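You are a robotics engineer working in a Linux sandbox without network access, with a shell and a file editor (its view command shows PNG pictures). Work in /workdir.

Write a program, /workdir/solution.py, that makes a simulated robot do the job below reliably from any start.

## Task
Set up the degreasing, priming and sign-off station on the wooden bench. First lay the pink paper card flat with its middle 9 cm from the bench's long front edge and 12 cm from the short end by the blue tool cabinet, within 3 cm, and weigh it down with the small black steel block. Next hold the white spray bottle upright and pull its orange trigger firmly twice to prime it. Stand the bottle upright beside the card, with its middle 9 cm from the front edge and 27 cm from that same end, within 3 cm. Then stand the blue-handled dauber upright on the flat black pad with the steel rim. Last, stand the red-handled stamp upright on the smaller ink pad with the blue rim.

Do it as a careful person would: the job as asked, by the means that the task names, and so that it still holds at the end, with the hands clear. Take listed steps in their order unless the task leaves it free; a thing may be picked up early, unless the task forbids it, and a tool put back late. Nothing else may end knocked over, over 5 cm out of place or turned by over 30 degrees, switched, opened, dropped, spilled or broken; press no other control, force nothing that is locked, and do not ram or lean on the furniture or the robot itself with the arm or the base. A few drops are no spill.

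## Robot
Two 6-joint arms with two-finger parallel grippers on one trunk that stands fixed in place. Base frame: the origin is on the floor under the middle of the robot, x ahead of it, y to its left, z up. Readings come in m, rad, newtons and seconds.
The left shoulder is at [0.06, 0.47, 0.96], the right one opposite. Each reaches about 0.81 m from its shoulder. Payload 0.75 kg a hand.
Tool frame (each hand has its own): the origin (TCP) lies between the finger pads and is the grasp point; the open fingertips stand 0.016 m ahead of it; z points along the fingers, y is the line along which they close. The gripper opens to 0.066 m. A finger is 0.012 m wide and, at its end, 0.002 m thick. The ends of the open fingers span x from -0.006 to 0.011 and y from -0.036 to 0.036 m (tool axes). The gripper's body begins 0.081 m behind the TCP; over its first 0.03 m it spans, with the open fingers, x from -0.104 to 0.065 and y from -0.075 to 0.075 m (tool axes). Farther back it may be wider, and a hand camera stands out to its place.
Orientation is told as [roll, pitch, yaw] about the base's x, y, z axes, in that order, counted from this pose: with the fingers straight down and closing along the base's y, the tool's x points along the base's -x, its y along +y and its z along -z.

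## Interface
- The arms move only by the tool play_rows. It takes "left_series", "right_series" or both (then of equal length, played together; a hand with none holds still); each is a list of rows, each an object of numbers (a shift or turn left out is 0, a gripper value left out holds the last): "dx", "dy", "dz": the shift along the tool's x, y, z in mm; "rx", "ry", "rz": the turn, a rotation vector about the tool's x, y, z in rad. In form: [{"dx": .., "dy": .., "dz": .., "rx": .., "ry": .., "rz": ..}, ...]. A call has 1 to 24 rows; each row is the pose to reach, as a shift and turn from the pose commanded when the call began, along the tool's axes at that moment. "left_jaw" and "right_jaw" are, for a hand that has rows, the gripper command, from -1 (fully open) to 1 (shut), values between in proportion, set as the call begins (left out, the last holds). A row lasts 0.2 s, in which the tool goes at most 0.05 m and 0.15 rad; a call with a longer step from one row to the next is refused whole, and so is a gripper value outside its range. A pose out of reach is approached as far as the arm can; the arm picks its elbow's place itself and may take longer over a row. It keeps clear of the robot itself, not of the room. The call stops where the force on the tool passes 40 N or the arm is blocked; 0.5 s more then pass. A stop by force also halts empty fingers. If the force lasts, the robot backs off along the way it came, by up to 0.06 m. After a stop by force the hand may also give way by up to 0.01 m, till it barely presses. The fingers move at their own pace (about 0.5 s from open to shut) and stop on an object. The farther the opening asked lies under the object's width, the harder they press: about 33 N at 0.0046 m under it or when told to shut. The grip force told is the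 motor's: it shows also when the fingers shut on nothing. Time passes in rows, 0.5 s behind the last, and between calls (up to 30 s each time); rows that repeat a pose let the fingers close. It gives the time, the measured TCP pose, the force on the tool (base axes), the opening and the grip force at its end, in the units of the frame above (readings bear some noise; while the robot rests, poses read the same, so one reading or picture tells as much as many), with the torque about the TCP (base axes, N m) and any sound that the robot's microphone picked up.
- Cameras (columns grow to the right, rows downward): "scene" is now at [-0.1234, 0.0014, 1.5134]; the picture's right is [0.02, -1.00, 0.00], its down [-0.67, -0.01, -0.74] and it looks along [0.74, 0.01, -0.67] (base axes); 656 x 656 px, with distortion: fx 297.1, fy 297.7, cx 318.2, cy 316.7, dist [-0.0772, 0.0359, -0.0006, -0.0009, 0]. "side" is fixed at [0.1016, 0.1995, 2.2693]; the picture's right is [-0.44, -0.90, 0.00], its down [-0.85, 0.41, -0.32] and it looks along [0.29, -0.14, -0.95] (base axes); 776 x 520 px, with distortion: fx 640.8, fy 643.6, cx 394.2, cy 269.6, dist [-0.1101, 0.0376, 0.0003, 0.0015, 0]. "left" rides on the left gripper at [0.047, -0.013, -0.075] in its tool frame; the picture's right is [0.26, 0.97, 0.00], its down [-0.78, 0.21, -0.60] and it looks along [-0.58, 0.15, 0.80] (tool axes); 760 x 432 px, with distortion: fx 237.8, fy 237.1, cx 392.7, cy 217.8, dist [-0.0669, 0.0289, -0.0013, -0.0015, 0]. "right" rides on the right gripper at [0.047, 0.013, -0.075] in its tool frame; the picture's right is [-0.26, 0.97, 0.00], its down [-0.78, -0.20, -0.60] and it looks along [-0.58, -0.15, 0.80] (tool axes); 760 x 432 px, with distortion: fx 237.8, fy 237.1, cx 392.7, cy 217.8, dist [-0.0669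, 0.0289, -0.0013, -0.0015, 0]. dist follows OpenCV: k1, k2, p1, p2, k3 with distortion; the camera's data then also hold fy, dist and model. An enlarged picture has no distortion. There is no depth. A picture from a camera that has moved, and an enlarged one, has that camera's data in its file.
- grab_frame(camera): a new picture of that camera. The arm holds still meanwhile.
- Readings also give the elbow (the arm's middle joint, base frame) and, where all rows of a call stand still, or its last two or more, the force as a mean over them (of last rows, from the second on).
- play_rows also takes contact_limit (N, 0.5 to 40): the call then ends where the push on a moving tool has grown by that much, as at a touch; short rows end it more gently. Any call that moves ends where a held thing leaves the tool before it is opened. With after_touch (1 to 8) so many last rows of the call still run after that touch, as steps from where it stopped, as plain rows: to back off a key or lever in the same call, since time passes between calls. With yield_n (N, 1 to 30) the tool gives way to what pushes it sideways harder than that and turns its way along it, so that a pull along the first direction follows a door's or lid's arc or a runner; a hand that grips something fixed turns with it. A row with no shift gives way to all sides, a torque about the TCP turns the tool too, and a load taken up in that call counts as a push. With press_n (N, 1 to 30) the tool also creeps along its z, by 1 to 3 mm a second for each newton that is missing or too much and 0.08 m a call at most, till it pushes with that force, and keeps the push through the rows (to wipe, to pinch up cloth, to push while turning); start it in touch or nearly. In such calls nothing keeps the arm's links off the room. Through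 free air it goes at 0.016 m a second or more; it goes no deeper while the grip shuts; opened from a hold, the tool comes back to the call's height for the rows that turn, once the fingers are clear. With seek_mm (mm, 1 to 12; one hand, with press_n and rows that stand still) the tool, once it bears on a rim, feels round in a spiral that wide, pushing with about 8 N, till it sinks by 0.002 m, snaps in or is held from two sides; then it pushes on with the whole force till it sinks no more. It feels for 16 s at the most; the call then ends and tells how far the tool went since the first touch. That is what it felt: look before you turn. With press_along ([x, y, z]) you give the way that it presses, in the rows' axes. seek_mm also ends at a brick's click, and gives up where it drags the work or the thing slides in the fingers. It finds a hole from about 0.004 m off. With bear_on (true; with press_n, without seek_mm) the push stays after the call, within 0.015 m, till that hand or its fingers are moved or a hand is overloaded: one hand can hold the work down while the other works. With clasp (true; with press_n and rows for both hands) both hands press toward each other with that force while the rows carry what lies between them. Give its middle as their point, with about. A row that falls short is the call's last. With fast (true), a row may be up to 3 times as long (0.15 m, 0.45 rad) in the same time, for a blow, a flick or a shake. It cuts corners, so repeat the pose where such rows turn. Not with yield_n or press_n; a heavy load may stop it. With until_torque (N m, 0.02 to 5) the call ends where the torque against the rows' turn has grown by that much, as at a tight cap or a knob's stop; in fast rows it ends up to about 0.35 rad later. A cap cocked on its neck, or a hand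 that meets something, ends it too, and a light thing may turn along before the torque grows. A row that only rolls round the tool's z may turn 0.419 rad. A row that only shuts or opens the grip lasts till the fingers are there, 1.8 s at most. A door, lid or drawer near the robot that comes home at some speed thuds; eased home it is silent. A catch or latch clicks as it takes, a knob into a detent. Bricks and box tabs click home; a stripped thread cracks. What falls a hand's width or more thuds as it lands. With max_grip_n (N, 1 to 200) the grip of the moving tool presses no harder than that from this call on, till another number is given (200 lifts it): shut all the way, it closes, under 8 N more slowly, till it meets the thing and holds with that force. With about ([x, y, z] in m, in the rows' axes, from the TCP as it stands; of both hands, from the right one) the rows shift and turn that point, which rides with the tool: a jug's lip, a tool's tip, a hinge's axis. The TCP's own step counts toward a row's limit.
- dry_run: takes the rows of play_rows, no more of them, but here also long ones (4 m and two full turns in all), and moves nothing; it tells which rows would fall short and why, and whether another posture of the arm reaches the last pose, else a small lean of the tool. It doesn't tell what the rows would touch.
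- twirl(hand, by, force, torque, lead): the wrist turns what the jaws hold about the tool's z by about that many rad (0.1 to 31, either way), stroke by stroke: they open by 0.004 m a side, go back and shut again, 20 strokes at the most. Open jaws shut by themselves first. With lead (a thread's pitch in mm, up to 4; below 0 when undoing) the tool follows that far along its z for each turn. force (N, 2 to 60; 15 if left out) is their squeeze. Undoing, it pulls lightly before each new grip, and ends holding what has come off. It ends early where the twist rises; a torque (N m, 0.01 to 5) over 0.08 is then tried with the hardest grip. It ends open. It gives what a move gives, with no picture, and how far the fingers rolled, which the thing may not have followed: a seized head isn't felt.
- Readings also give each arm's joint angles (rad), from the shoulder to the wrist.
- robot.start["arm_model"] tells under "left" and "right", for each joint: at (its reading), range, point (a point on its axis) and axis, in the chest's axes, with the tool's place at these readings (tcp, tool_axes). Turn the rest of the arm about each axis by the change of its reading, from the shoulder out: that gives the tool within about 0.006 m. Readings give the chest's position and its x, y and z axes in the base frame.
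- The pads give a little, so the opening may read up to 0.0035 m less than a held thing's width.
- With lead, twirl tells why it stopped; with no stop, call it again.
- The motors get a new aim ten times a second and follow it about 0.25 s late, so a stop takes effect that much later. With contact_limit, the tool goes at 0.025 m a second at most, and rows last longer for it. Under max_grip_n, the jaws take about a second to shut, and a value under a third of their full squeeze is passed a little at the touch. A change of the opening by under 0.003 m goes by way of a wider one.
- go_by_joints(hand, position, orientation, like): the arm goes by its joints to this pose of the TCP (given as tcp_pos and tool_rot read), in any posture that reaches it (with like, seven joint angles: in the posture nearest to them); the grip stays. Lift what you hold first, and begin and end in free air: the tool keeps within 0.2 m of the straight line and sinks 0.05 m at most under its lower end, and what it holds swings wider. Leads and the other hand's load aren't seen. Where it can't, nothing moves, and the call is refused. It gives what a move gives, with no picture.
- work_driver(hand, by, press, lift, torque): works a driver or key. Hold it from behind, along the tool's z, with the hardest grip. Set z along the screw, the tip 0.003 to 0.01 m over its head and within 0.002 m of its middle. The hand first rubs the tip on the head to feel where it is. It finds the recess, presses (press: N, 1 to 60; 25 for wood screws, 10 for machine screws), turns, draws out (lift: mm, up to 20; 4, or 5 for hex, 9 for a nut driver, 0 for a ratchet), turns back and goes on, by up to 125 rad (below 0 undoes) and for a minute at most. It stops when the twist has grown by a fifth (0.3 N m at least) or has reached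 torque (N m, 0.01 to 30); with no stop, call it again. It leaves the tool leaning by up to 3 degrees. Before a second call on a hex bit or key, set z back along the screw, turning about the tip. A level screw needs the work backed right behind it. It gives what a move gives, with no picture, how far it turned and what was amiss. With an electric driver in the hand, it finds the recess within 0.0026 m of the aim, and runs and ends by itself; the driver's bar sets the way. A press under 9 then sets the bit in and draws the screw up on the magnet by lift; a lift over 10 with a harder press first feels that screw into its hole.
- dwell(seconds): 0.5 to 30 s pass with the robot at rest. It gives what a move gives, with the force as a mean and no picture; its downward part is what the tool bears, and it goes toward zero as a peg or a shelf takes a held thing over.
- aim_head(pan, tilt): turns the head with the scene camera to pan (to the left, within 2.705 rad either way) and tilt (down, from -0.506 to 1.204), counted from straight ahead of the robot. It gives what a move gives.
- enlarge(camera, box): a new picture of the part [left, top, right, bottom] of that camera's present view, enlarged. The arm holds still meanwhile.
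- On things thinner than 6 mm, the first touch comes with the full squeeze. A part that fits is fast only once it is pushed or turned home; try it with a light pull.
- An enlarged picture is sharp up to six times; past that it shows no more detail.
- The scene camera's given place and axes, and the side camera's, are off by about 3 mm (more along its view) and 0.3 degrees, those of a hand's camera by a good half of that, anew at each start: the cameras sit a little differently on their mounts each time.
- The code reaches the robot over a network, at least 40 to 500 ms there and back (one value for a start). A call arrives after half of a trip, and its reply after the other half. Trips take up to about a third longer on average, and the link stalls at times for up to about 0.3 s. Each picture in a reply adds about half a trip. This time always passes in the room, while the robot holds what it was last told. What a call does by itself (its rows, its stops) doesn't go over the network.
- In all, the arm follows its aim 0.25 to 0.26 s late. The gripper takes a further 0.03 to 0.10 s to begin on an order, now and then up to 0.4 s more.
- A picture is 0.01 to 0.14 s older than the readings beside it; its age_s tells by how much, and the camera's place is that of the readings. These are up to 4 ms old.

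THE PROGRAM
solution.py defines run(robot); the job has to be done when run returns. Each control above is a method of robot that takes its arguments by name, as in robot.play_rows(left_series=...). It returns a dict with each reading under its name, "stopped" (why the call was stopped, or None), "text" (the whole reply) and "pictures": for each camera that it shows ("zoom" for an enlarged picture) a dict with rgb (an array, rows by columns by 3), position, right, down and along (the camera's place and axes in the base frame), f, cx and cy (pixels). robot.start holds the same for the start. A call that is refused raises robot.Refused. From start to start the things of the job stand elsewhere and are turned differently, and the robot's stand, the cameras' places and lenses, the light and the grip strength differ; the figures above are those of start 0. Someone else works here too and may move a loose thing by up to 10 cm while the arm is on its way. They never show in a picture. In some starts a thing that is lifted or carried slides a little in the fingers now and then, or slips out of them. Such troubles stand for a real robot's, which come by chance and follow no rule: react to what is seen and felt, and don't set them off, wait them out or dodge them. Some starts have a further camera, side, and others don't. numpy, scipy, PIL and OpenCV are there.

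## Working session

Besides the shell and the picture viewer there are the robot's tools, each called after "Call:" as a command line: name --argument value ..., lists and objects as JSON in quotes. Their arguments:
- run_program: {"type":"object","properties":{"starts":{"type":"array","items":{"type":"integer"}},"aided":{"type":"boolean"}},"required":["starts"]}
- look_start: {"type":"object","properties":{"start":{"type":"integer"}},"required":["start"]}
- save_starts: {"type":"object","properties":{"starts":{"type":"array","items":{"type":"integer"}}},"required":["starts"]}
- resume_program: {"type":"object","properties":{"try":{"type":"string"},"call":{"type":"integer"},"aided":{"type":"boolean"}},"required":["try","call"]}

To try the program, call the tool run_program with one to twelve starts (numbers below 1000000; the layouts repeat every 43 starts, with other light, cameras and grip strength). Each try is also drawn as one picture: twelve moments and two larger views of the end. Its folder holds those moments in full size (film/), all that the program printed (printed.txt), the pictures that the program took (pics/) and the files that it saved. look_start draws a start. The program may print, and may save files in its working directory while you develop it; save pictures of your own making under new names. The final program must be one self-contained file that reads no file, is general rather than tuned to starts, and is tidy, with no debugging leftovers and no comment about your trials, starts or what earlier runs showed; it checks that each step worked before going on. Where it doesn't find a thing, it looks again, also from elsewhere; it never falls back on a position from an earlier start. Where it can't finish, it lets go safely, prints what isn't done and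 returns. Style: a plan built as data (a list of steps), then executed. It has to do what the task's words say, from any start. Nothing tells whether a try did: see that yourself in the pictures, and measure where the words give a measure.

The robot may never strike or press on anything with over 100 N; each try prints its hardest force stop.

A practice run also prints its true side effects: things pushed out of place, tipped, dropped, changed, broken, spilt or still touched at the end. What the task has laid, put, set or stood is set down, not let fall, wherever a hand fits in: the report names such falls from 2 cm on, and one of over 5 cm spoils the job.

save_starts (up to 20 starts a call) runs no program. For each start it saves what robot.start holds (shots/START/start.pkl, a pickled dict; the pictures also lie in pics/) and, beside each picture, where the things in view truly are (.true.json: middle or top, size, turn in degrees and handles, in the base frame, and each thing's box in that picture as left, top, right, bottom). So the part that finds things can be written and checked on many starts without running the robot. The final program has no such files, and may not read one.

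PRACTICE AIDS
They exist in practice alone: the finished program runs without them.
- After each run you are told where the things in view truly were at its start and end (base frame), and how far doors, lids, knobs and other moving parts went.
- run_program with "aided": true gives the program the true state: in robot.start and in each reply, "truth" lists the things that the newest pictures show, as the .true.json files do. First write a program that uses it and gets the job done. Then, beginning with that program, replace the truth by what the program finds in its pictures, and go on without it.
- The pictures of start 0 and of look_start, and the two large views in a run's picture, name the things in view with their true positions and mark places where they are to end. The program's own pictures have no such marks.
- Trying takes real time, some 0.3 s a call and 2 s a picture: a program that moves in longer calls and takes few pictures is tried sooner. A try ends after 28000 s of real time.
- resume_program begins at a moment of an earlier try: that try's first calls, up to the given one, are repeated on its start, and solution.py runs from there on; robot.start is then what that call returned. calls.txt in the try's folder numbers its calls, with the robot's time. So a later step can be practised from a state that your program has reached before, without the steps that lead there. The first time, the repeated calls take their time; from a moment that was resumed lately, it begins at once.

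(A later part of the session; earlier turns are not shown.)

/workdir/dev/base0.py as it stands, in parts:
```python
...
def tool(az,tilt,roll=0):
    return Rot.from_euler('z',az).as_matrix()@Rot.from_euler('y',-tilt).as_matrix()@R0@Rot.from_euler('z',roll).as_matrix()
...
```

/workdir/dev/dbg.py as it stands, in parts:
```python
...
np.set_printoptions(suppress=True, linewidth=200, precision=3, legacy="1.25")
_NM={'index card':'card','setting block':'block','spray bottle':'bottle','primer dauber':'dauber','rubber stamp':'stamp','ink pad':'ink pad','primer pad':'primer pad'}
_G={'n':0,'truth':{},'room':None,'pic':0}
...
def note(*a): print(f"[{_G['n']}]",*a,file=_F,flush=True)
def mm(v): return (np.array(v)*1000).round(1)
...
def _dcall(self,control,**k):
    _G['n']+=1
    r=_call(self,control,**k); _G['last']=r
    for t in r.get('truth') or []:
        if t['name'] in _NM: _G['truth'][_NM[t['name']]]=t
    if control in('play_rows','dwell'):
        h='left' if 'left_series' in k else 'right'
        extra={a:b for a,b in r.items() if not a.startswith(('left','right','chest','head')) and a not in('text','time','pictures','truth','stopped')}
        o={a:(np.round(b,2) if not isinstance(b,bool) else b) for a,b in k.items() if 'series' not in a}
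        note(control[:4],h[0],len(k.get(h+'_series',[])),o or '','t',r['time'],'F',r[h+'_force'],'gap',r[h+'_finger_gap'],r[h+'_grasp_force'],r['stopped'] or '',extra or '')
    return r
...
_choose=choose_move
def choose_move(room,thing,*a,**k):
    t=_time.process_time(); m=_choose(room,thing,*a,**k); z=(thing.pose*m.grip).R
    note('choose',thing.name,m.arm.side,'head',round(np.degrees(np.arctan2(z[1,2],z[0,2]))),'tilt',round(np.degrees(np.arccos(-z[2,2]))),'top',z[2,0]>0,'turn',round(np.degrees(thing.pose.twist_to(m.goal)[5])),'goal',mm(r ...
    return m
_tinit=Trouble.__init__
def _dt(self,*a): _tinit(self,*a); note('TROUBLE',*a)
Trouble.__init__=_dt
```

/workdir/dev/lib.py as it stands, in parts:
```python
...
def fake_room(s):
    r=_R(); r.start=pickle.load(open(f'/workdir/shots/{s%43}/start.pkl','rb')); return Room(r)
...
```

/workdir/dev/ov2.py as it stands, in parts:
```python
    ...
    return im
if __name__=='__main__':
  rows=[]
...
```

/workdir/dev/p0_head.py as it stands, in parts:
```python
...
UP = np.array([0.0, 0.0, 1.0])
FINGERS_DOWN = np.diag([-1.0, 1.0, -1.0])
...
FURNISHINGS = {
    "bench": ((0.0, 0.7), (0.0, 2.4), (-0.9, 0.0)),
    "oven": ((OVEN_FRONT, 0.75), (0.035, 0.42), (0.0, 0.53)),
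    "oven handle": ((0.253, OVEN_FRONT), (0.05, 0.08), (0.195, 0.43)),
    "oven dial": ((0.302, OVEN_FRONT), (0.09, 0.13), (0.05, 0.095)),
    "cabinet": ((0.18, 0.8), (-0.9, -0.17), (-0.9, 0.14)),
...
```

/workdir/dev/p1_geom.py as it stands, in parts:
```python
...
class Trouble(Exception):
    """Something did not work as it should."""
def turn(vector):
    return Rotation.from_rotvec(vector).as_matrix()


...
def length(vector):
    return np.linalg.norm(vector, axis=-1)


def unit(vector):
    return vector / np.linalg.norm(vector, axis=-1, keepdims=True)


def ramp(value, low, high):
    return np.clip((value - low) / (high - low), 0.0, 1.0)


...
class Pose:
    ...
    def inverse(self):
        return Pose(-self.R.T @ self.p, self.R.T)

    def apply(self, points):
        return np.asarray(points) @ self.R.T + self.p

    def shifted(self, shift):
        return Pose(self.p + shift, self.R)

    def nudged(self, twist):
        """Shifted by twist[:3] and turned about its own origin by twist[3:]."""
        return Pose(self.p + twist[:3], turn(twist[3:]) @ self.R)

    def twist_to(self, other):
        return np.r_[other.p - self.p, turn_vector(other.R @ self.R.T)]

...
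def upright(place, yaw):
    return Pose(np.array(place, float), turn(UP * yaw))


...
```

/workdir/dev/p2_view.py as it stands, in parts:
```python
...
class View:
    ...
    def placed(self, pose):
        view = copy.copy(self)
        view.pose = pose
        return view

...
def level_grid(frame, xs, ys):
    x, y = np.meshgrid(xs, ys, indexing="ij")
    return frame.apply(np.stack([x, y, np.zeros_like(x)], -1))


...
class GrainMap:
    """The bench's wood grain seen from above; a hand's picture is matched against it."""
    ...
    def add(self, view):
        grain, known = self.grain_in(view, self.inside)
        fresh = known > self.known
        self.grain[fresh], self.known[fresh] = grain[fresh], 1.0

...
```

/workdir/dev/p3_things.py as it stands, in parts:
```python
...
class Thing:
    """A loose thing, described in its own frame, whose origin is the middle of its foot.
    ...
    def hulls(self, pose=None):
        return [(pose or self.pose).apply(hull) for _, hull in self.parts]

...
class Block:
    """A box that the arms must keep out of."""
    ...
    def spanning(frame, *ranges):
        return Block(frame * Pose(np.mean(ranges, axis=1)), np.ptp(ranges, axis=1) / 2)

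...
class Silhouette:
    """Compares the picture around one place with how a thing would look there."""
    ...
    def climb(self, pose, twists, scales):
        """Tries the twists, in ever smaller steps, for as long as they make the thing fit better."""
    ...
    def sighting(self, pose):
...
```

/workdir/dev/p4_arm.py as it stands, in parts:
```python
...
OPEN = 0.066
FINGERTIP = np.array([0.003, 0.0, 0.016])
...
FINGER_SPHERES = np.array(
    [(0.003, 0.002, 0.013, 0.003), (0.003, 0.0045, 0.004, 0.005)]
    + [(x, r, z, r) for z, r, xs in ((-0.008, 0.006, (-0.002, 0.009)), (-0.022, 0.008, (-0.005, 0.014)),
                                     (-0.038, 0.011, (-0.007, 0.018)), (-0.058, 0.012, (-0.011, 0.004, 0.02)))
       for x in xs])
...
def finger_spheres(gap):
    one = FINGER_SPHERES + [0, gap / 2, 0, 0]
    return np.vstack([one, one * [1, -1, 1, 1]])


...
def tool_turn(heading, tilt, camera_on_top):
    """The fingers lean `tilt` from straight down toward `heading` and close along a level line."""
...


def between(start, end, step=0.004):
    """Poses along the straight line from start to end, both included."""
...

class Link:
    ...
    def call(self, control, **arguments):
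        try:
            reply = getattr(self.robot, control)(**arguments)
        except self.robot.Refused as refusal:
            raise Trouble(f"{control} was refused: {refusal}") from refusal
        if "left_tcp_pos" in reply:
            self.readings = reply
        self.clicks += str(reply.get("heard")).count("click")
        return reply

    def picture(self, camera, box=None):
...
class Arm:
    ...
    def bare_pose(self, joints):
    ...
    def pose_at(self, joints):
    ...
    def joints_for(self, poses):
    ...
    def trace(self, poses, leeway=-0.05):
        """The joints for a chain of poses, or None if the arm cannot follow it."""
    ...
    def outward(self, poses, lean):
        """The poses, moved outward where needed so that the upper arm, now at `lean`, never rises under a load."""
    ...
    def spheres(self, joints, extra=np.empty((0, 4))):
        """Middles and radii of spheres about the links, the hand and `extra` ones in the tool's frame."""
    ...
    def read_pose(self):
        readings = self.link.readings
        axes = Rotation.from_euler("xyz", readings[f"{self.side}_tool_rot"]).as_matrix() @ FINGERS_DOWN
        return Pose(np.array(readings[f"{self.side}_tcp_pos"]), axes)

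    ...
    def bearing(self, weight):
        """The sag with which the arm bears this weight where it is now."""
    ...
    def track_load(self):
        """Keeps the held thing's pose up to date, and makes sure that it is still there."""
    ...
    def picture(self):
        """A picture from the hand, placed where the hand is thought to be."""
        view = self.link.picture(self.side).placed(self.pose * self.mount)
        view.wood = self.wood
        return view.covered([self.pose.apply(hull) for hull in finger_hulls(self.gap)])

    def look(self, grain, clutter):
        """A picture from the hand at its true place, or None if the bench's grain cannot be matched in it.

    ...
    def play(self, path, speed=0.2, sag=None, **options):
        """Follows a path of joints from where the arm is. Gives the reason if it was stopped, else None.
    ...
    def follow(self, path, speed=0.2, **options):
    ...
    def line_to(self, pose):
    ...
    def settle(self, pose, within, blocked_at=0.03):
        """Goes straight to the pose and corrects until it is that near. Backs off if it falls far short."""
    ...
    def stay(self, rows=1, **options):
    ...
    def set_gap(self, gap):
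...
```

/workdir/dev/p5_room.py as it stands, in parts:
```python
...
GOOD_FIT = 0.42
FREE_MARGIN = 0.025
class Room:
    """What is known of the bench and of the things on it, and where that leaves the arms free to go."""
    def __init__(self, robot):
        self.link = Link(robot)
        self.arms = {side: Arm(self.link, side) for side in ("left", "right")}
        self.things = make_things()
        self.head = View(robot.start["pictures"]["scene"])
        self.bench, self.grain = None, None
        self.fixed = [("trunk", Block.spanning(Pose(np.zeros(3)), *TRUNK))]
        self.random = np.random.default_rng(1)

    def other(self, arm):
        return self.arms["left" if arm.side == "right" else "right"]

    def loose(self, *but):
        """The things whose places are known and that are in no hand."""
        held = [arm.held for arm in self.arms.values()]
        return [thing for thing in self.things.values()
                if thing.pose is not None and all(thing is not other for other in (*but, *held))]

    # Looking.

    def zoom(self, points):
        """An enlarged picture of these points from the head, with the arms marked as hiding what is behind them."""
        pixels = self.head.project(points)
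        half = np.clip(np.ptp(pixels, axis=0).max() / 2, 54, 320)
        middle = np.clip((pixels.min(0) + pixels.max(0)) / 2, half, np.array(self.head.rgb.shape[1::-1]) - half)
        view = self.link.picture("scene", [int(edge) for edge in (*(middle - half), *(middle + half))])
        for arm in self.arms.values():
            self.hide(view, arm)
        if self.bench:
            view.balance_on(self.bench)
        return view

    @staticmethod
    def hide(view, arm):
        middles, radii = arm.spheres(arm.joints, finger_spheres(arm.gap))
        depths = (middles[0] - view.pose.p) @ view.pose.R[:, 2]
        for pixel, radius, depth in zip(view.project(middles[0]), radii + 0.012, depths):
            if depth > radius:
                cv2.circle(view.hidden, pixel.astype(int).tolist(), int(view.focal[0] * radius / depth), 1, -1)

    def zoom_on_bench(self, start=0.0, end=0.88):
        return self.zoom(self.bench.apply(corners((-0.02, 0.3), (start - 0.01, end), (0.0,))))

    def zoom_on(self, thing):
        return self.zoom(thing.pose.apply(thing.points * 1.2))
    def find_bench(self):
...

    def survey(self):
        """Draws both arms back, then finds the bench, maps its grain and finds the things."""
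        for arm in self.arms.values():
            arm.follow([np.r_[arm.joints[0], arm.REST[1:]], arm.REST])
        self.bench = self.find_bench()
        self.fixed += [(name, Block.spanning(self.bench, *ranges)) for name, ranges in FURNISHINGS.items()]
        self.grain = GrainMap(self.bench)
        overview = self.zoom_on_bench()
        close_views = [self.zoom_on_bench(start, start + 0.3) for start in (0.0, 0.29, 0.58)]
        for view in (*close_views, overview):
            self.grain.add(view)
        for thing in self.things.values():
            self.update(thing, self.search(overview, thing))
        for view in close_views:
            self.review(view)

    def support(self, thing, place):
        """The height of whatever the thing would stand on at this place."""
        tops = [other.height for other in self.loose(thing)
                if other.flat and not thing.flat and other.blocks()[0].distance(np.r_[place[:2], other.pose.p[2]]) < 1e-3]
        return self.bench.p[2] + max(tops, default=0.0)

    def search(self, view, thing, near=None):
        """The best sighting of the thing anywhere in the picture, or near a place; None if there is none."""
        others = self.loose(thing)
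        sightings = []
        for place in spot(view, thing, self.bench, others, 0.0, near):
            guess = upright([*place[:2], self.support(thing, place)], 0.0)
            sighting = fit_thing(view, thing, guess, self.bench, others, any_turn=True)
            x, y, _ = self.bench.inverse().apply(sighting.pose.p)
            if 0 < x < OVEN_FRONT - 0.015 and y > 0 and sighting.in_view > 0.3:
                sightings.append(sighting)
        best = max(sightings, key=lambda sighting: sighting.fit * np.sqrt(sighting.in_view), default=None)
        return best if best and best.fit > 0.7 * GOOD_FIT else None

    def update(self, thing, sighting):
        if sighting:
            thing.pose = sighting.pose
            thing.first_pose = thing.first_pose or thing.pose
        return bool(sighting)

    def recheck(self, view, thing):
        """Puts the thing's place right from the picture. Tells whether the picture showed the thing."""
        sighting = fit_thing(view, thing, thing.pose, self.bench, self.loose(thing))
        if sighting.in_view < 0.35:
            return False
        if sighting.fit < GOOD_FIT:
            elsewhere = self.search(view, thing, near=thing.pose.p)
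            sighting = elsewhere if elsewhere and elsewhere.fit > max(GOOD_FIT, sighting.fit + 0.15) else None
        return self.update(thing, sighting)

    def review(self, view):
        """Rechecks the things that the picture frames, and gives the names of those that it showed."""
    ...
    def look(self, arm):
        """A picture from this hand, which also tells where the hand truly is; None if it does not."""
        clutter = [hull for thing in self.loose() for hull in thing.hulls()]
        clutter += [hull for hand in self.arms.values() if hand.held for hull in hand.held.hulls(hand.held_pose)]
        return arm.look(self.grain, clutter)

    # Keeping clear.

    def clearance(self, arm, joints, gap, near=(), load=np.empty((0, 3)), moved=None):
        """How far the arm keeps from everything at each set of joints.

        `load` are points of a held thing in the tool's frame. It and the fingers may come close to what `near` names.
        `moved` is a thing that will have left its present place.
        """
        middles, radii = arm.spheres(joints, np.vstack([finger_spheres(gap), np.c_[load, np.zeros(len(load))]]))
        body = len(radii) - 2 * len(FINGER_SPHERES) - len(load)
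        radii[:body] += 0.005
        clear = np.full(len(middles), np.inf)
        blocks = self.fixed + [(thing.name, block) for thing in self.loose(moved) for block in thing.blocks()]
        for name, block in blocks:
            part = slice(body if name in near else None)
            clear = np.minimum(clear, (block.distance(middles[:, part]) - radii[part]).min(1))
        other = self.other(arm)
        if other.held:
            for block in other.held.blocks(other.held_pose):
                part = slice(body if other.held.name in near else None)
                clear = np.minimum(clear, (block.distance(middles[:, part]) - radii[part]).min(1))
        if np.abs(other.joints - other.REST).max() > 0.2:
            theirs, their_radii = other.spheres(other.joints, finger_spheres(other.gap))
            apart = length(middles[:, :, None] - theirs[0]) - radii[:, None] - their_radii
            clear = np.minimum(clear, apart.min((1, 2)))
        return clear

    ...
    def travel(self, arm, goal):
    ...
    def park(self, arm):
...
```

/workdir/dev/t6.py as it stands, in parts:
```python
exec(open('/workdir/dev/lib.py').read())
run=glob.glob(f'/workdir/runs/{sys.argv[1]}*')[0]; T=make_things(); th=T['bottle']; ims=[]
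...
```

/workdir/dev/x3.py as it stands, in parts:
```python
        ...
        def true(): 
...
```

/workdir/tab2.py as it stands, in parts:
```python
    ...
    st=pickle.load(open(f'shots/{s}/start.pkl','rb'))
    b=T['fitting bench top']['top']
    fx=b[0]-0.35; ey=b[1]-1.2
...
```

```bash
cd /workdir; python3 - <<'E'
p='dev/p4_arm.py'; s=open(p).read()
s=s.replace('''        view = self.link.picture(self.side).placed(self.pose * self.mount)
        view.wood = self.wood
''','''        view = self.link.picture(self.side)
        read = view.pose * self.mount.inverse()
        self.link.readings = {**self.link.readings, f"{self.side}_tcp_pos": read.p,
                              f"{self.side}_tool_rot": Rotation.from_matrix(read.R @ FINGERS_DOWN).as_euler("xyz")}
        view.pose, view.wood = self.pose * self.mount, self.wood
''')
open(p,'w').write(s)

p='dev/p5_room.py'; s=open(p).read()
s=s.replace('''        self.random = np.random.default_rng(1)
''','''        self.random = np.random.default_rng(1)
        self.finished, self.setbacks, self.pulls = [], 0, 0
''')
a=s.index("    def loose(self"); b=s.index("    # Looking.")
s=s[:a]+'''    def holder(self, thing):
        return next((arm for arm in self.arms.values() if arm.held is thing), None)

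    def known(self, *but):
        """The things whose places are known."""
        return [thing for thing in self.things.values() if thing.pose is not None and thing not in but]

    def loose(self, *but):
        return [thing for thing in self.known(*but) if not self.holder(thing)]

    def obstacles(self, *but):
        """Names and boxes of all that is in the room, apart from the arms."""
        return self.fixed + [(thing.name, block) for thing in self.known(*but) for block in thing.blocks()]

'''+s[b:]
a=s.index("    def survey(self"); b=s.index("    def support(self")
s=s[:a]+'''    def survey(self):
        """Draws both arms back, then finds the bench, maps its grain and finds the things."""
        for arm in self.arms.values():
            arm.follow([np.r_[arm.joints[0], arm.REST[1:]], arm.REST])
        self.bench = self.find_bench()
        self.fixed += [(name, Block.spanning(self.bench, *ranges)) for name, ranges in FURNISHINGS.items()]
        self.grain = GrainMap(self.bench)
        self.take_stock()

    def take_stock(self):
        """Finds all loose things anew from the head. What it does not show there counts as not found."""
        overview = self.zoom_on_bench()
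        close_views = [self.zoom_on_bench(start, start + 0.3) for start in (0.0, 0.29, 0.58)]
        for view in (*close_views, overview):
            self.grain.add(view)
        for thing in self.loose():
            thing.pose = upright([*thing.pose.p[:2], self.support(thing, thing.pose.p)], thing.pose.yaw)
        missing = [thing for thing in self.things.values()
                   if not self.holder(thing) and (thing.pose is None or not self.recheck(overview, thing))]
        for thing in missing:
            thing.pose = None
        for thing in missing:
            self.update(thing, self.search(overview, thing))
        for view in close_views:
            self.review(view)

'''+s[b:]
s=s.replace('''        others = self.loose(thing)
        sightings''','''        others = self.known(thing)
        sightings''')
s=s.replace('''    def update(self, thing, sighting):
        if sighting:
            thing.pose = sighting.pose
            thing.first_pose = thing.first_pose or thing.pose
''','''    @staticmethod
    def update(thing, sighting):
        if sighting:
            thing.pose = sighting.pose
''')
s=s.replace("thing.pose, self.bench, self.loose(thing))","thing.pose, self.bench, self.known(thing))")
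s=s.replace('''        clutter = [hull for thing in self.loose() for hull in thing.hulls()]
        clutter += [hull for hand in self.arms.values() if hand.held for hull in hand.held.hulls(hand.held_pose)]
        return arm.look(self.grain, clutter)
''','''        return arm.look(self.grain, [hull for thing in self.known() for hull in thing.hulls()])

    def look_at(self, arm, thing):
        """Looks from the hand, and tells whether the picture showed the thing, whose place it puts right."""
        view = self.look(arm)
        return view is not None and self.recheck(view, thing)

    def scout(self, thing):
        """Looks for a thing that the head does not show from the hands, high over the bench."""
        for along, heading in itertools.product((0.15, 0.4, 0.65), (0.0, 0.7, -0.7)):
            if thing.pose is not None:
                return
            vantage = Pose(self.bench.apply([0.03, along - 0.15 * heading, 0.33]), tool_turn(heading, 0.9, True))
            arm = min(self.arms.values(), key=lambda arm: length(arm.shoulder - vantage.p) + 9 * bool(arm.held))
            joints = arm.trace([vantage], 0.0)
            if joints is not None and self.clearance(arm, joints, OPEN)[0] > FREE_MARGIN:
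                arm.set_gap(OPEN)
                self.travel(arm, joints[0])
                self.update(thing, self.search(self.look(arm) or arm.picture(), thing))
                self.park(arm)
        if thing.pose is None:
            raise Trouble(f"the {thing.name} was not found")
''')
a=s.index("    def clearance(self"); b=s.index("        if np.abs(other.joints - other.REST)")
s=s[:a]+'''    def clearance(self, arm, joints, gap, near=(), moved=None):
        """How far the arm keeps from everything at each set of joints.

        The fingers may come close to what `near` names. `moved` is a thing that will have left its present place.
        """
        middles, radii = arm.spheres(joints, finger_spheres(gap))
        body = len(radii) - 2 * len(FINGER_SPHERES)
        radii[:body] += 0.005
        clear = np.full(len(middles), np.inf)
        for name, block in self.obstacles(moved, arm.held):
            part = slice(body if name in near else None)
            clear = np.minimum(clear, (block.distance(middles[:, part]) - radii[part]).min(1))
        other = self.other(arm)
'''+s[b:]
open(p,'w').write(s)
E
cat > dev/p6_handle.py <<'E'


# ---------------------------------------------------------------- planning a move

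STAND_OFF = Pose(np.array([0.0, 0.0, -0.06]))
UNDERFOOT = ("bench", "card")
ALL_ROUND = tuple(range(0, 360, 15))


@dataclass
class Hold:
    """How a thing is held, and how high it is carried.

    The fingers meet it at `height` on its axis, or `spots` beside that, with the TCP `depth` short of the axis.
    They come from one of the `headings` and `tilts`, in degrees. `weight` is given for a thing that bends the arm.
    """
    height: float
    depth: float
    width: float
    tilts: tuple
    headings: tuple
    lifts: tuple = (0.02, 0.045, 0.1)
    cameras_on_top: tuple = (False, True)
    spots: tuple = (0.0,)
    weight: float = 0.0

    def grips(self):
        """Poses of the tool in the thing's frame."""
        turns = [tool_turn(np.radians(heading), np.radians(tilt), on_top)
                 for heading, tilt, on_top in itertools.product(self.headings, self.tilts, self.cameras_on_top)]
        return [Pose(np.array([0, spot, self.height]) - axes @ [FINGERTIP[0], 0, self.depth], axes)
                for axes in turns for spot in self.spots]

    @property
    def opening(self):
        return min(self.width + 0.032, OPEN)


HOLDS = {
    "card": Hold(0.006, 0.016, 0.004, (30,), ALL_ROUND, (0.0,), (False,), (0.0, -0.016, 0.016)),
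    "block": Hold(0.015, 0.006, 0.03, (0, 15, 30, 45), (0, 180)),
    "ink pad": Hold(0.008, 0.011, 0.06, (0, 15, 30), (0, 180)),
    "stamp": Hold(0.066, 0.002, 0.026, (15, 30, 45, 60, 75), ALL_ROUND),
    "dauber": Hold(0.062, 0.002, 0.022, (15, 30, 45, 60), ALL_ROUND),
    "bottle": Hold(0.194, 0.004, 0.027, (80, 90), (-30, -20, -10, 0, 10, 20, 30, 172, 180, 188), (0.024, 0.042),
                   (True,), weight=6.0),
}


@dataclass
class Move:
    """Which arm takes a thing in which grip, where it is to be left, and the joints that bring it above there."""
    arm: Arm
    grip: Pose
    goal: Pose
    path: np.ndarray = None


def comfort(room, arm, tools, gap, near=(), moved=None, weight=0.0):
    """How well the arm can work at each of these tool poses, about 1 at best; minus infinity where it cannot."""
    at, before = arm.joints_for(tools), arm.joints_for([tool * STAND_OFF for tool in tools])
    leeway = np.minimum(arm.leeway(at), arm.leeway(before))
    able = (leeway > 0.03) & (np.abs(at - before).max(1) < 1.0)
    clear = np.zeros(len(tools))
    if able.any():
        clear[able] = np.minimum(room.clearance(arm, at[able], gap, (*near, *UNDERFOOT), moved),
                                 room.clearance(arm, before[able], gap, near, moved))
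    looking_down = -np.array([tool.R[2] for tool in tools]) @ arm.mount.R[:, 2]
    strain = ramp(at[:, 2], 1.2, 0.7) * (0.1 + 0.2 * weight)
    score = 0.5 * ramp(clear, 0, 0.03) + 0.25 * ramp(leeway, 0, 0.3) + 0.25 * ramp(looking_down, 0.2, 0.85) - strain
    return np.where(able & (clear > 0.003) & (looking_down > 0.2), score, -np.inf)


def keeps_clear(clearances, margin):
    """Whether a way with these clearances keeps its margin, as far as its two ends allow."""
    widening = 0.001 * np.arange(len(clearances)) - 0.002
    needed = np.minimum(clearances[0] + widening, (clearances[-1] + widening)[::-1])
    return (clearances > np.minimum(needed, margin)).all()


def elbow_room(room, thing, pose):
    """How far the thing at this pose is from the others that stand as high, and from the furnishings."""
    others = [other.foot() for other in room.known(thing)
              if other.name not in UNDERFOOT and other.pose.p[2] + other.height > pose.p[2] + 0.003]
    others += [block for name, block in room.fixed if name in ("oven", "jug", "cup")]
    return min(thing.foot(pose).spacing(other) for other in others)


def free_ways(room, thing, goal, lift):
    """Chains of poses that take the thing at this height over the bench to above the goal, touching nothing."""
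    level = max(room.support(thing, thing.pose.p), goal.p[2]) + lift
    first, last = (upright([*pose.p[:2], level], pose.yaw) for pose in (thing.pose, goal))
    blocks = [block for name, block in room.obstacles(thing) if name not in UNDERFOOT]
    half_way = first.nudged(first.twist_to(last) / 2)
    aside = unit(np.cross(UP, last.p - first.p + [1e-6, 0, 0]))
    ways = []
    for detour in (0, 0.015, -0.015, 0.03, -0.03, 0.06, -0.06, 0.1, -0.1):
        via = half_way.shifted(aside * detour)
        if len(ways) < 2 and (not detour or room.bench.inverse().apply(via.p)[:2].min() > 0.035):
            poses = between(first, via, 0.008) + between(via, last, 0.008)[1:]
            skin = np.array([pose.apply(thing.skin) for pose in poses])
            close = [block for block in blocks if block.distance(skin[:, 0]).min() < 2 * thing.radius + thing.height + 0.02]
            clearances = np.min([block.distance(skin).min(1) for block in close] + [np.ones(len(poses))], axis=0)
            if keeps_clear(clearances, 0.006 if lift == 0 else 0.012):
                ways.append(poses)
    return ways


def path_along(room, thing, move, way):
    """The joints with which the move's arm takes the thing along this way; None if it cannot."""
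    arm, hold = move.arm, HOLDS[thing.name]
    tools = [pose * move.grip for pose in way]
    if hold.weight:
        wanted, tools = tools[-1], arm.outward(tools, arm.joints_for([thing.pose * move.grip])[0, 1])
        if length(tools[-1].p - wanted.p) > 0.006:
            return None
    path = arm.trace(tools, 0.0)
    if path is None:
        return None
    clearances = room.clearance(arm, path, hold.opening, UNDERFOOT, thing)
    return path if clearances.min() > 0 and keeps_clear(clearances, 0.012) else None


def choose_move(room, thing, goals, arms=None, grips=None):
    """The best way to take the thing to one of the goals, which are (pose, liking) pairs."""
    hold, holder = HOLDS[thing.name], room.holder(thing)
    arms, grips = ([holder], [holder.grip]) if holder else (arms or room.arms.values(), grips or hold.grips())
    goals = [(goal, liking) for goal, liking in goals if elbow_room(room, thing, goal) > 0.004]
    likings = np.array([liking - 0.06 * length(thing.pose.twist_to(goal)[3:]) for goal, liking in goals])
    choices = []
    for arm in arms if goals else ():
        taking = (np.ones(1) if holder else
                  comfort(room, arm, [thing.pose * grip for grip in grips], hold.opening, [thing.name], None, hold.weight))
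        taking += room.random.normal(size=len(grips)) * min(0.08 * room.setbacks, 0.2)
        for index in np.argsort(-taking)[:60]:
            if np.isfinite(taking[index]):
                tools = [goal * grips[index] for goal, _ in goals]
                leaving = comfort(room, arm, tools, hold.opening, (), thing, hold.weight)
                scores = np.minimum(leaving, taking[index]) + (leaving + taking[index]) / 2 + likings
                choices += [(score, number, Move(arm, grips[index], goals[number][0]))
                            for number, score in enumerate(scores) if np.isfinite(score)]
    choices.sort(key=lambda choice: -choice[0])
    for lift in hold.lifts:
        ways, tried = {}, 0
        for _, number, move in choices:
            if number not in ways and len(ways) < 40:
                ways[number] = free_ways(room, thing, move.goal, lift)
            for way in ways.get(number, []) if tried < 150 else ():
                move.path, tried = path_along(room, thing, move, way), tried + 1
                if move.path is not None:
                    return move
    raise Trouble(f"no way was found to move the {thing.name}")


def goals_about(place, yaws, shifts=(), cost=12.0):
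    """Goals at this place and at these distances round it, liked the less the farther off they are."""
    offsets = [np.zeros(3)] + [turn(UP * angle)[:, 0] * shift for shift in shifts for angle in np.arange(8) * np.pi / 4]
    return [(upright(place + offset, yaw), -cost * length(offset)) for offset in offsets for yaw in yaws]


# ---------------------------------------------------------------- picking up and setting down

def reach_for(room, thing, move, clear_by=0.0):
    """Brings the open hand to its grip. Tells False, with the hand still clear, if the thing has been moved."""
    arm, gap, planned = move.arm, HOLDS[thing.name].opening, thing.pose
    room.park(room.other(arm))
    far = arm.joints_for([thing.pose * move.grip * Pose(STAND_OFF.p * share) for share in (2.0, 1.5, 1.0)])
    usable = (arm.leeway(far) > 0) & (np.abs(far - far[-1]).max(1) < 1.0)
    if abs(arm.gap - gap) > 0.004:
        arm.set_gap(gap)
    room.travel(arm, far[np.argmax(np.minimum(room.clearance(arm, far, gap), 0.04) * usable)])
    for share, within, blocked_at in (0.9, 0.007, 0.03), (0.35, 0.002, 0.02), (clear_by, 0.002, 0.008):
        if not room.look_at(arm, thing):
            raise Trouble(f"the {arm.side} hand does not see the {thing.name}")
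        change = planned.twist_to(thing.pose)
        if length(change[:3]) > 0.015 or length(change[3:]) > 0.35:
            return False
        arm.settle(thing.pose * move.grip * Pose(STAND_OFF.p * share), within, blocked_at)
    return True


def approach(room, thing, choose, clear_by=0.0):
    """Brings a hand to the thing as `choose()` says, anew if the thing gets moved, and gives that Move."""
    for _ in range(4):
        move = choose()
        if reach_for(room, thing, move, clear_by):
            return move
    raise Trouble(f"the {thing.name} does not stay in its place")


def pick_up(room, thing, choose):
    """Grips the thing and lifts it, unless it is held already, and gives the Move that takes it on from there."""
    if room.holder(thing):
        return choose()
    hold, move = HOLDS[thing.name], approach(room, thing, choose)
    arm, thing.home = move.arm, thing.home or thing.pose
    arm.set_gap(0.0)
    if abs(arm.gap - hold.width) > 0.008:
        arm.set_gap(hold.opening)
        raise Trouble(f"the grip on the {thing.name} failed")
    in_hand = arm.pose.inverse() * thing.pose
    arm.grip = in_hand.shifted([0, -in_hand.apply(UP * hold.height)[1], 0]).inverse()
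    arm.held, arm.held_gap = thing, arm.gap
    lifted = between(arm.pose, arm.pose.shifted(UP * hold.lifts[0]))
    if hold.weight:
        arm.follow(arm.joints_for(arm.outward(lifted, arm.joints[1])), 0.04, sag=arm.sag + arm.bearing(hold.weight))
    else:
        arm.move(lifted[-1])
    return choose_move(room, thing, [(move.goal, 0.0)])


def carry(move):
    move.arm.follow(move.path, 0.1)


def set_down(room, arm, goal=None):
    """Lowers the held thing until it stands, at the goal or else right below, then lets go and draws back."""
    thing, hold = arm.held, HOLDS[arm.held.name]
    if goal is None:
        goal = upright([*thing.pose.p[:2], room.support(thing, thing.pose.p)], thing.pose.yaw)
    else:
        arm.settle(goal.shifted(UP * 0.008) * arm.grip, 0.003)
    sag = arm.sag - arm.bearing(hold.weight)
    arm.move(goal.shifted(UP * -0.004) * arm.grip, 0.025, sag=sag)
    thing.pose, arm.held = upright([*thing.pose.p[:2], goal.p[2]], thing.pose.yaw), None
    arm.set_gap(hold.opening)
    arm.move(arm.pose * STAND_OFF, sag=sag)
    if not room.look_at(arm, thing):
        room.park(arm)
        room.take_stock()


def shift(room, thing, choose):
    """Takes the thing to the goal that `choose()` picks."""
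    move = pick_up(room, thing, choose)
    carry(move)
    if HOLDS[thing.name].weight:
        set_down(room, move.arm)
    else:
        room.look(move.arm)
        set_down(room, move.arm, move.goal)


def set_aside(room, thing, kept_free=()):
    """Takes the thing to the nearest roomy spot that is clear of these boxes."""
    spots = level_grid(room.bench, np.arange(0.04, 0.29, 0.02), np.arange(0.04, 0.8, 0.02)).reshape(-1, 3)
    goals = []
    for place in spots[length(spots - thing.pose.p) < 0.3]:
        goal = upright(place, thing.pose.yaw)
        foot = thing.foot(goal)
        spacing = min(elbow_room(room, thing, goal), *(foot.spacing(block) for block in (*kept_free, room.things["card"].foot())))
        if spacing > 0.015 and room.bench.inverse().apply(goal.apply(thing.points))[:, :2].min() > 0.0:
            goals.append((goal, 15 * min(spacing, 0.045) - 3 * length(place - thing.pose.p)))
    goals = sorted(goals, key=lambda goal: -goal[1])[:16]
    goals += [(goal.nudged(np.r_[0, 0, 0, UP * angle]), liking - 0.1) for goal, liking in goals for angle in (-0.5, 0.5)]
    shift(room, thing, lambda: choose_move(room, thing, goals))


def make_way(room, thing, choose, *spared):
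    """Sets aside as few things as it takes for `choose()` to find a way to move the thing."""
    movable = [other for other in room.loose(thing, *spared, *room.finished)
               if other.name in ("stamp", "dauber", "block", "ink pad") and length(other.pose.p - thing.pose.p) < 0.4]
    for blockers in (some for count in range(4) for some in itertools.combinations(movable, count)):
        poses = [blocker.pose for blocker in blockers]
        try:
            for blocker in blockers:
                blocker.pose = None
            move = choose()
        except Trouble:
            continue
        finally:
            for blocker, pose in zip(blockers, poses):
                blocker.pose = pose
        swept = [thing.foot(move.arm.pose_at(joints) * move.grip.inverse()) for joints in move.path[::3]]
        for blocker in blockers:
            set_aside(room, blocker, [*swept, thing.foot(move.goal), *kept_for_later(room)])
        return
    raise Trouble(f"no way was found to move the {thing.name}")


def kept_for_later(room):
    """Boxes round the bottle's way to its place and round the ink pad's own place."""
    bottle, pad = room.things["bottle"], room.things["ink pad"]
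    goal = upright(room.bench.apply([*BOTTLE_PLACE, 0]), bottle.pose.yaw)
    return [bottle.foot(pose) for pose in between(bottle.pose, goal, 0.04)] + [pad.foot(pad.home)]
E
cat > dev/p7_steps.py <<'E'


# ---------------------------------------------------------------- the steps

CARD_PLACE = (0.09, 0.12)
BOTTLE_PLACE = (0.09, 0.27)
PLACE_TOLERANCE = 0.026
TRIGGER = np.array([0.044, 0.0, 0.208])
PULL_DEPTH = 0.034


def is_at(room, thing, place):
    return not room.holder(thing) and length(room.bench.inverse().apply(thing.pose.p)[:2] - place) < PLACE_TOLERANCE


def slide_to(room, card, place):
    """Slides the card over the bench under two fingertips, and looks and corrects until it is there."""
    pad = room.things["ink pad"]

    def choose():
        goals = goals_about(room.bench.apply([*place, 0]), [card.pose.yaw], (0.009, 0.017))
        if pad.home or pad.pose:
            goals = [(goal, liking + 25 * min(card.foot(goal).spacing(pad.foot(pad.home)), 0.0)) for goal, liking in goals]
        return choose_move(room, card, goals)

    make_way(room, card, choose)
    move = approach(room, card, choose, clear_by=0.12)
    arm = move.arm
    pressing = dict(press_n=4, press_along=(-UP @ arm.pose.R).tolist())
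    arm.move(card.pose * move.grip, 0.02)
    arm.stay(4, **pressing)
    for _ in range(4):
        move.grip = card.pose.inverse() * arm.pose
        if length(card.pose.p - move.goal.p) < 0.004 or card.foot().distance(move.grip.apply(FINGERTIP) * 0 + arm.pose.apply(FINGERTIP) * [1, 1, 0] + UP * card.pose.p[2]) > 0:
            break
        goal = upright(move.goal.p, card.pose.yaw)
        paths = (path_along(room, card, move, way) for way in free_ways(room, card, goal, 0.0))
        path = next((path for path in paths if path is not None), None)
        if path is None:
            break
        arm.follow(path, 0.05, **pressing)
        card.pose = upright([*(arm.pose * move.grip.inverse()).p[:2], card.pose.p[2]], card.pose.yaw)
        if not room.look_at(arm, card):
            break
    arm.move(arm.pose.shifted(UP * 0.05))
    if not room.look_at(arm, card):
        raise Trouble("the card is not to be seen")


def is_home(room, thing):
    if thing.home is None:
        return True
    angle = (thing.pose.yaw - thing.home.yaw + thing.symmetry / 2) % thing.symmetry - thing.symmetry / 2
    return not room.holder(thing) and length((thing.pose.p - thing.home.p)[:2]) < 0.046 and abs(angle) < 0.47


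def put_back(room, thing):
    """Puts a thing that was set aside back near where it stood, as clear of the card as can be."""
    card, bottle = room.things["card"], room.things["bottle"]
    bottle_place = bottle.foot(upright(room.bench.apply([*BOTTLE_PLACE, 0]), bottle.pose.yaw))
    goals = goals_about(thing.home.p, thing.home.yaw + np.array([-0.36, -0.18, 0, 0.18, 0.36]), (0.02, 0.03, 0.04), 5.0)
    goals = [(goal, liking + 40 * min(thing.foot(goal).spacing(card.foot()), 0.004)
              + 10 * min(thing.foot(goal).spacing(bottle_place), 0.0)) for goal, liking in goals]
    make_way(room, thing, lambda: choose_move(room, thing, goals))
    shift(room, thing, lambda: choose_move(room, thing, goals))


def stands_on(room, thing, base):
    x, y, z = base.pose.inverse().apply(thing.pose.p)
    half_x, half_y, _ = base.foot().half
    return not room.holder(thing) and abs(x) < half_x - 0.022 and abs(y) < half_y - 0.016 and z > base.height - 0.003


def stand_on(room, thing, base):
    """Stands the thing in the middle of the base, lengthwise if the arm can."""
    def choose():
        yaws = np.radians(ALL_ROUND)
        goals = goals_about(base.pose.apply(UP * base.height), base.pose.yaw + yaws, (0.012,) if base.name == "card" else ())
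        crosswise = 0.0 if base.name == "card" else 0.4
        return choose_move(room, thing, [(goal, liking - crosswise * np.sin(goal.yaw - base.pose.yaw) ** 2)
                                         for goal, liking in goals])

    if not room.holder(thing):
        make_way(room, thing, choose, base)
    move = pick_up(room, thing, choose)
    for _ in range(3):
        on_base, planned = base.pose.inverse() * move.goal, base.pose
        carry(move)
        if not room.look_at(move.arm, base) and not room.recheck(room.zoom_on(base), base):
            raise Trouble(f"the {base.name} is not to be seen")
        if length(base.pose.p - planned.p) < 0.015:
            return set_down(room, move.arm, upright((base.pose * on_base).p, move.goal.yaw))
        move = choose()


def bottle_goals(room, bottle, place):
    """Goals at the place and, liked far less, on the way there, from where the other hand can go on."""
    place = room.bench.apply([*place, 0])
    yaws = bottle.pose.yaw + np.radians(np.arange(-50, 51, 10))
    goals = goals_about(place, yaws, (0.014,))
    for share in np.linspace(0.2, 1.0, 5):
        stop = place + share * (bottle.pose.p - place) * [1, 1, 0]
        goals += [(goal, -0.9 - 3 * length(stop - place)) for goal, _ in goals_about(stop, yaws)]
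    return goals


def trigger_touch(bottle_pose):
    """The pose of a shut hand whose fingertips touch the trigger from the front."""
    return bottle_pose * Pose(TRIGGER, tool_turn(np.pi, np.radians(85), True)) * Pose(-FINGERTIP)


def sight_trigger(room, view, bottle):
    """Puts the held bottle's place right, sideways and in height, by its orange parts as seen from the front."""
    orange = Thing("spray head", [part for part in bottle.parts if part[0] == "orange"], bottle.boxes, bottle.mark)
    silhouette = Silhouette(view, orange, bottle.pose, room.bench)
    pose = silhouette.climb(bottle.pose, np.c_[bottle.pose.R.T[1:] * 0.001, np.zeros((2, 3))], (6, 3, 1, 0.5))[1]
    if silhouette.sighting(pose).fit < GOOD_FIT:
        raise Trouble("the trigger is not to be seen")
    holder = room.holder(bottle)
    bottle.pose, holder.grip = pose, pose.inverse() * holder.pose


def is_primed(room, bottle, pulls, place):
    return room.pulls >= pulls


def prime(room, bottle, pulls, place):
    """One hand holds the bottle up by its neck, over its place; the other presses the trigger home."""
    def choose():
        from_behind = [grip for grip in HOLDS["bottle"].grips() if grip.R[0, 2] > 0]
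        goals = bottle_goals(room, bottle, place)
        touches = [trigger_touch(goal.shifted(UP * 0.02)) for goal, _ in goals]
        holder = room.holder(bottle) or min(room.arms.values(), key=lambda arm: arm.shoulder @ bottle.pose.R[:, 0])
        eases = comfort(room, room.other(holder), touches, OPEN, (), bottle)
        goals = [(goal, liking + ease) for (goal, liking), ease in zip(goals, eases) if np.isfinite(ease)]
        return choose_move(room, bottle, goals, [holder], from_behind)

    if not room.holder(bottle):
        make_way(room, bottle, choose)
    move = pick_up(room, bottle, choose)
    carry(move)
    hand = room.other(move.arm)

    def short_of_trigger(distance):
        return trigger_touch(bottle.pose) * Pose(-UP * distance)

    hand.set_gap(OPEN)
    room.travel(hand, hand.joints_for([short_of_trigger(0.075)])[0])
    room.look(hand)
    hand.settle(short_of_trigger(0.04), 0.006)
    sight_trigger(room, room.look(hand) or hand.picture(), bottle)
    hand.set_gap(0.004)
    depth = PULL_DEPTH
    for _ in range(pulls + 3):
        if room.pulls >= pulls:
            break
        for distance in 0.025, 0.012:
            hand.settle(short_of_trigger(distance), 0.003)
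            sight_trigger(room, hand.picture(), bottle)
        clicks, sag, ready = room.link.clicks, hand.sag, short_of_trigger(0.025)
        hand.play(hand.line_to(short_of_trigger(-depth)), 0.08)
        hand.move(ready, sag=sag)
        room.pulls += room.link.clicks > clicks
        depth += 0.005 * (room.link.clicks == clicks)
        move.arm.track_load()
    hand.move(short_of_trigger(0.06))
    room.park(hand)


def stand_at(room, bottle, place):
    """Stands the bottle at the place. If the hand that holds it cannot reach that far, the other one takes over."""
    if room.holder(bottle):
        set_down(room, room.holder(bottle))
    if not is_at(room, bottle, place):
        def choose():
            return choose_move(room, bottle, bottle_goals(room, bottle, place))

        make_way(room, bottle, choose)
        shift(room, bottle, choose)


@dataclass
class Step:
    """`do` and `check` are called with the room, the things that `names` lists, and `details`."""
    words: str
    do: callable
    check: callable
    names: tuple
    details: tuple = ()


PLAN = [
    Step("lay the card at its place", slide_to, is_at, ("card",), (CARD_PLACE,)),
    Step("put the ink pad back, if it was in the card's way", put_back, is_home, ("ink pad",)),
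    Step("weigh the card down with the block", stand_on, stands_on, ("block", "card")),
    Step("hold the bottle upright and pull its trigger twice", prime, is_primed, ("bottle",), (2, BOTTLE_PLACE)),
    Step("stand the bottle beside the card", stand_at, is_at, ("bottle",), (BOTTLE_PLACE,)),
    Step("stand the dauber on the primer pad", stand_on, stands_on, ("dauber", "primer pad")),
    Step("stand the stamp on the ink pad", stand_on, stands_on, ("stamp", "ink pad")),
]


# ---------------------------------------------------------------- carrying out the plan

ATTEMPTS = 5


def clear_hands(room):
    """Sets down whatever is held, and draws both arms back."""
    for arm in sorted(room.arms.values(), key=lambda arm: bool(arm.held)):
        thing = arm.held
        if thing:
            below = upright([*thing.pose.p[:2], room.support(thing, thing.pose.p)], thing.pose.yaw)
            if elbow_room(room, thing, below) > 0.002:
                set_down(room, arm)
            else:
                set_aside(room, thing)
        if room.clearance(arm, arm.joints, arm.gap)[0] < 0.012:
            arm.move(arm.pose * STAND_OFF)
        room.park(arm)


def is_done(room, step):
    things = [room.things[name] for name in step.names]
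    return all(thing.pose is not None for thing in things) and step.check(room, *things, *step.details)


def carry_out(room, step):
    """Tries the step until its check holds; after a setback, clears the hands and looks at everything again."""
    things = [room.things[name] for name in step.names]
    for _ in range(ATTEMPTS):
        try:
            for thing in room.things.values():
                room.scout(thing)
            if not is_done(room, step):
                step.do(room, *things, *step.details)
            if is_done(room, step):
                room.finished.append(things[0])
                return
        except Trouble as trouble:
            print(f"Setback while trying to {step.words}: {trouble}.")
            room.setbacks += 1
            clear_hands(room)
            room.take_stock()
    raise Trouble(f"{ATTEMPTS} attempts to {step.words} failed")


def run(robot):
    room = Room(robot)
    try:
        room.survey()
        for _ in range(2):
            for step in PLAN:
                carry_out(room, step)
            clear_hands(room)
            room.take_stock()
            if all(is_done(room, step) for step in PLAN):
                break
    except Trouble as trouble:
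        print(f"Stopped: {trouble}.")
        try:
            clear_hands(room)
        except Trouble as further:
            print(f"The hands could not be drawn clear: {further}.")
    undone = [step.words for step in PLAN if not is_done(room, step)]
    print("Not done: " + "; ".join(undone) + "." if undone else "All steps are done.")
E
python3 - <<'E'
p='/workdir/dev/p7_steps.py'; s=open(p).read()
s=s.replace('''        if length(card.pose.p - move.goal.p) < 0.004 or card.foot().distance(move.grip.apply(FINGERTIP) * 0 + arm.pose.apply(FINGERTIP) * [1, 1, 0] + UP * card.pose.p[2]) > 0:
''','''        on_card = (np.abs(move.grip.apply(FINGERTIP)) < card.foot().half - 0.004)[:2].all()
        if length(card.pose.p - move.goal.p) < 0.004 or not on_card:
''')
s=s.replace('''    pad = room.things["ink pad"]

    def choose():
        goals = goals_about(room.bench.apply([*place, 0]), [card.pose.yaw], (0.009, 0.017))
        if pad.home or pad.pose:
            goals = [(goal, liking + 25 * min(card.foot(goal).spacing(pad.foot(pad.home)), 0.0)) for goal, liking in goals]
        return choose_move(room, card, goals)
''','''    pad = room.things["ink pad"]
    pad_place = pad.foot(pad.home)

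    def choose():
        goals = goals_about(room.bench.apply([*place, 0]), [card.pose.yaw], (0.009, 0.017))
        return choose_move(room, card, [(goal, liking + 25 * min(card.foot(goal).spacing(pad_place), 0.0))
                                        for goal, liking in goals])
''')
open(p,'w').write(s)
p='/workdir/dev/dbg.py'; s=open(p).read()
s=s.replace("t=_time.process_time(); m=_choose(room,thing,*a,**k); z=","t=_time.process_time(); _G['quiet']=True\n    try: m=_choose(room,thing,*a,**k)\n    except Trouble: note('choose',thing.name,'NONE',[n for n,x in room.things.items() if x.pose is None],round(_time.process_time()-t,1)); raise\n    finally: _G['quiet']=False\n    z=")
s=s.replace("def _dt(self,*a): _tinit(self,*a); note('TROUBLE',*a)","def _dt(self,*a):\n    _tinit(self,*a)\n    if not _G.get('quiet'): note('TROUBLE',*a)")
s=s.replace("if t['name'] in _NM: _G['truth'][_NM[t['name']]]=t\n    if control","if t['name'] in _NM: _G['truth'][_NM[t['name']]]=t\n    if control",1)
s=s.replace("not in('text','time','pictures','truth','stopped')","not in('text','time','pictures','truth','stopped','stops so far')")
s=s.replace("'goal',mm(room.bench.inverse().apply(m.goal.p)),","'goal',mm(room.bench.inverse().apply(m.goal.p)),'lift',mm((m.arm.pose_at(m.path[-1])*m.grip.inverse()).p[2]-m.goal.p[2]),")
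s+='''
_carry_out=carry_out
def carry_out(room,step):
    note('STEP',step.words); _carry_out(room,step)
    note('DONE',{n:(t.pose and mm(room.bench.inverse().apply(t.pose.p))[:2].round().tolist()) for n,t in room.things.items() if n in step.names})
_sight=sight_trigger
def sight_trigger(room,view,bottle):
    b=bottle.pose; _sight(room,view,bottle); note('  trigger moved',mm(bottle.pose.p-b.p),'z',mm(bottle.pose.p[2]-.9),[(t.get('tilt'),t.get('now'),t.get('foot_top_z')) for t in _G['last'].get('truth') or [] if 'bottle' in t['name']])
_run=run
def run(robot):
    try: _run(robot)
    except Exception: note(traceback.format_exc()); raise
'''
open(p,'w').write(s)
E
cat > dev/t7.py <<'E'
# offline planning test on true layouts
exec(open('/workdir/dev/lib.py').read())
NM={'index card':'card','setting block':'block','spray bottle':'bottle','primer dauber':'dauber','rubber stamp':'stamp','ink pad':'ink pad','primer pad':'primer pad'}
def true_room(s):
    room=fake_room(s); tr={}
    for f in glob.glob(f'/workdir/shots/{s}/pics/*.true.json'):
        j=json.load(open(f))
        for t in (j if isinstance(j,list) else j['things']): tr[t['name']]=t
    top=tr['fitting bench top']; c=top.get('top') or top.get('centre')
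    room.bench=upright([c[0]-0.35,c[1]-1.2,0.9],0)
    room.fixed+=[(n,Block.spanning(room.bench,*r)) for n,r in FURNISHINGS.items()]
    for k,n in NM.items():
        t=tr[k]; yaw=np.radians(t['yaw']); p=np.r_[t['centre'][:2],0.9]
        if n=='bottle': yaw-=np.pi; p[1]+=0.0025
        room.things[n].pose=upright(p,yaw)
    for arm in room.arms.values():
        P=arm.bare_pose(arm.REST)
        room.link.readings={**room.link.readings,arm.side+'_tcp_pos':P.p,arm.side+'_tool_rot':Rotation.from_matrix(P.R@FINGERS_DOWN).as_euler('xyz')}
    return room
def say(room,thing,m):
    z=(thing.pose*m.grip).R; g=room.bench.inverse().apply(m.goal.p)*1000
    lift=((m.arm.pose_at(m.path[-1])*m.grip.inverse()).p[2]-m.goal.p[2])*1000
    out.append(f"{thing.name[:4]} {m.arm.side[0]} h{np.degrees(np.arctan2(z[1,2],z[0,2])):.0f} t{np.degrees(np.arccos(-z[2,2])):.0f}{'T' if z[2,0]>0 else 'b'} ({g[0]:.0f},{g[1]:.0f})"+(f" L{lift:.0f}" if lift>26 else '')+(f" j3={m.path[0,2]:.2f},{m.path[-1,2]:.2f}" if thing.name=='bottle' else ''))
class Planned(Exception): pass
def shift(room,thing,choose):
    m=choose(); say(room,thing,m); thing.home=thing.home or thing.pose; thing.pose=m.goal
def pick_up(room,thing,choose,**k):
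    shift(room,thing,choose); raise Planned
approach=pick_up
if __name__=='__main__':
  for s in map(int,sys.argv[1:]) if len(sys.argv)>1 else range(43):
    room=true_room(s); out=[]; t0=time.time()
    for step in PLAN:
        things=[room.things[n] for n in step.names]
        try:
            for _ in range(3):
                if is_done(room,step): break
                try: step.do(room,*things,*step.details)
                except Planned: room.pulls=2*(step.do is prime or room.pulls>0)
            else: out.append('NOT DONE '+step.names[0])
        except Trouble as e: out.append('TROUBLE '+str(e))
        if step.do is put_back and things[0].home: out.append(f"overlap {things[0].foot().spacing(room.things['card'].foot())*1000:.0f}")
        room.finished.append(things[0])
    print(s,f'{time.time()-t0:.0f}s',' | '.join(out),flush=True)
E
python3 dev/t7.py 0 1 41 8
```

```text
0 3s card r h45 t30b (90,120) | bloc r h0 t0b (90,120) | bott l h-90 t90T (90,270) j3=1.65,1.17 | daub l h-67 t30T (133,481) | stam r h61 t60T (217,103)
1 4s card r h45 t30b (81,120) | bloc r h99 t30T (81,120) | bott l h-70 t90T (80,280) j3=1.78,1.13 | daub l h6 t30T (45,564) | stam r h-12 t45T (261,102)
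41 6s ink  r h12 t15b (220,200) L45 | card r h60 t30b (90,103) | ink  r h41 t15b (91,169) | overlap -3 | bloc r h-180 t15T (90,103) | bott l h-90 t90T (90,270) j3=1.36,1.25 | daub l h-72 t15T (93,567) | stam r h55 t30T (91,169)
8 4s stam r h-10 t45T (240,80) | card r h60 t30b (90,120) | bloc r h0 t15b (90,120) | bott l h-60 t90T (42,370) j3=1.09,1.09 | bott r h82 t90T (90,270) j3=1.36,1.31 | daub l h14 t60T (92,602) | stam r h35 t60T (253,216)
```

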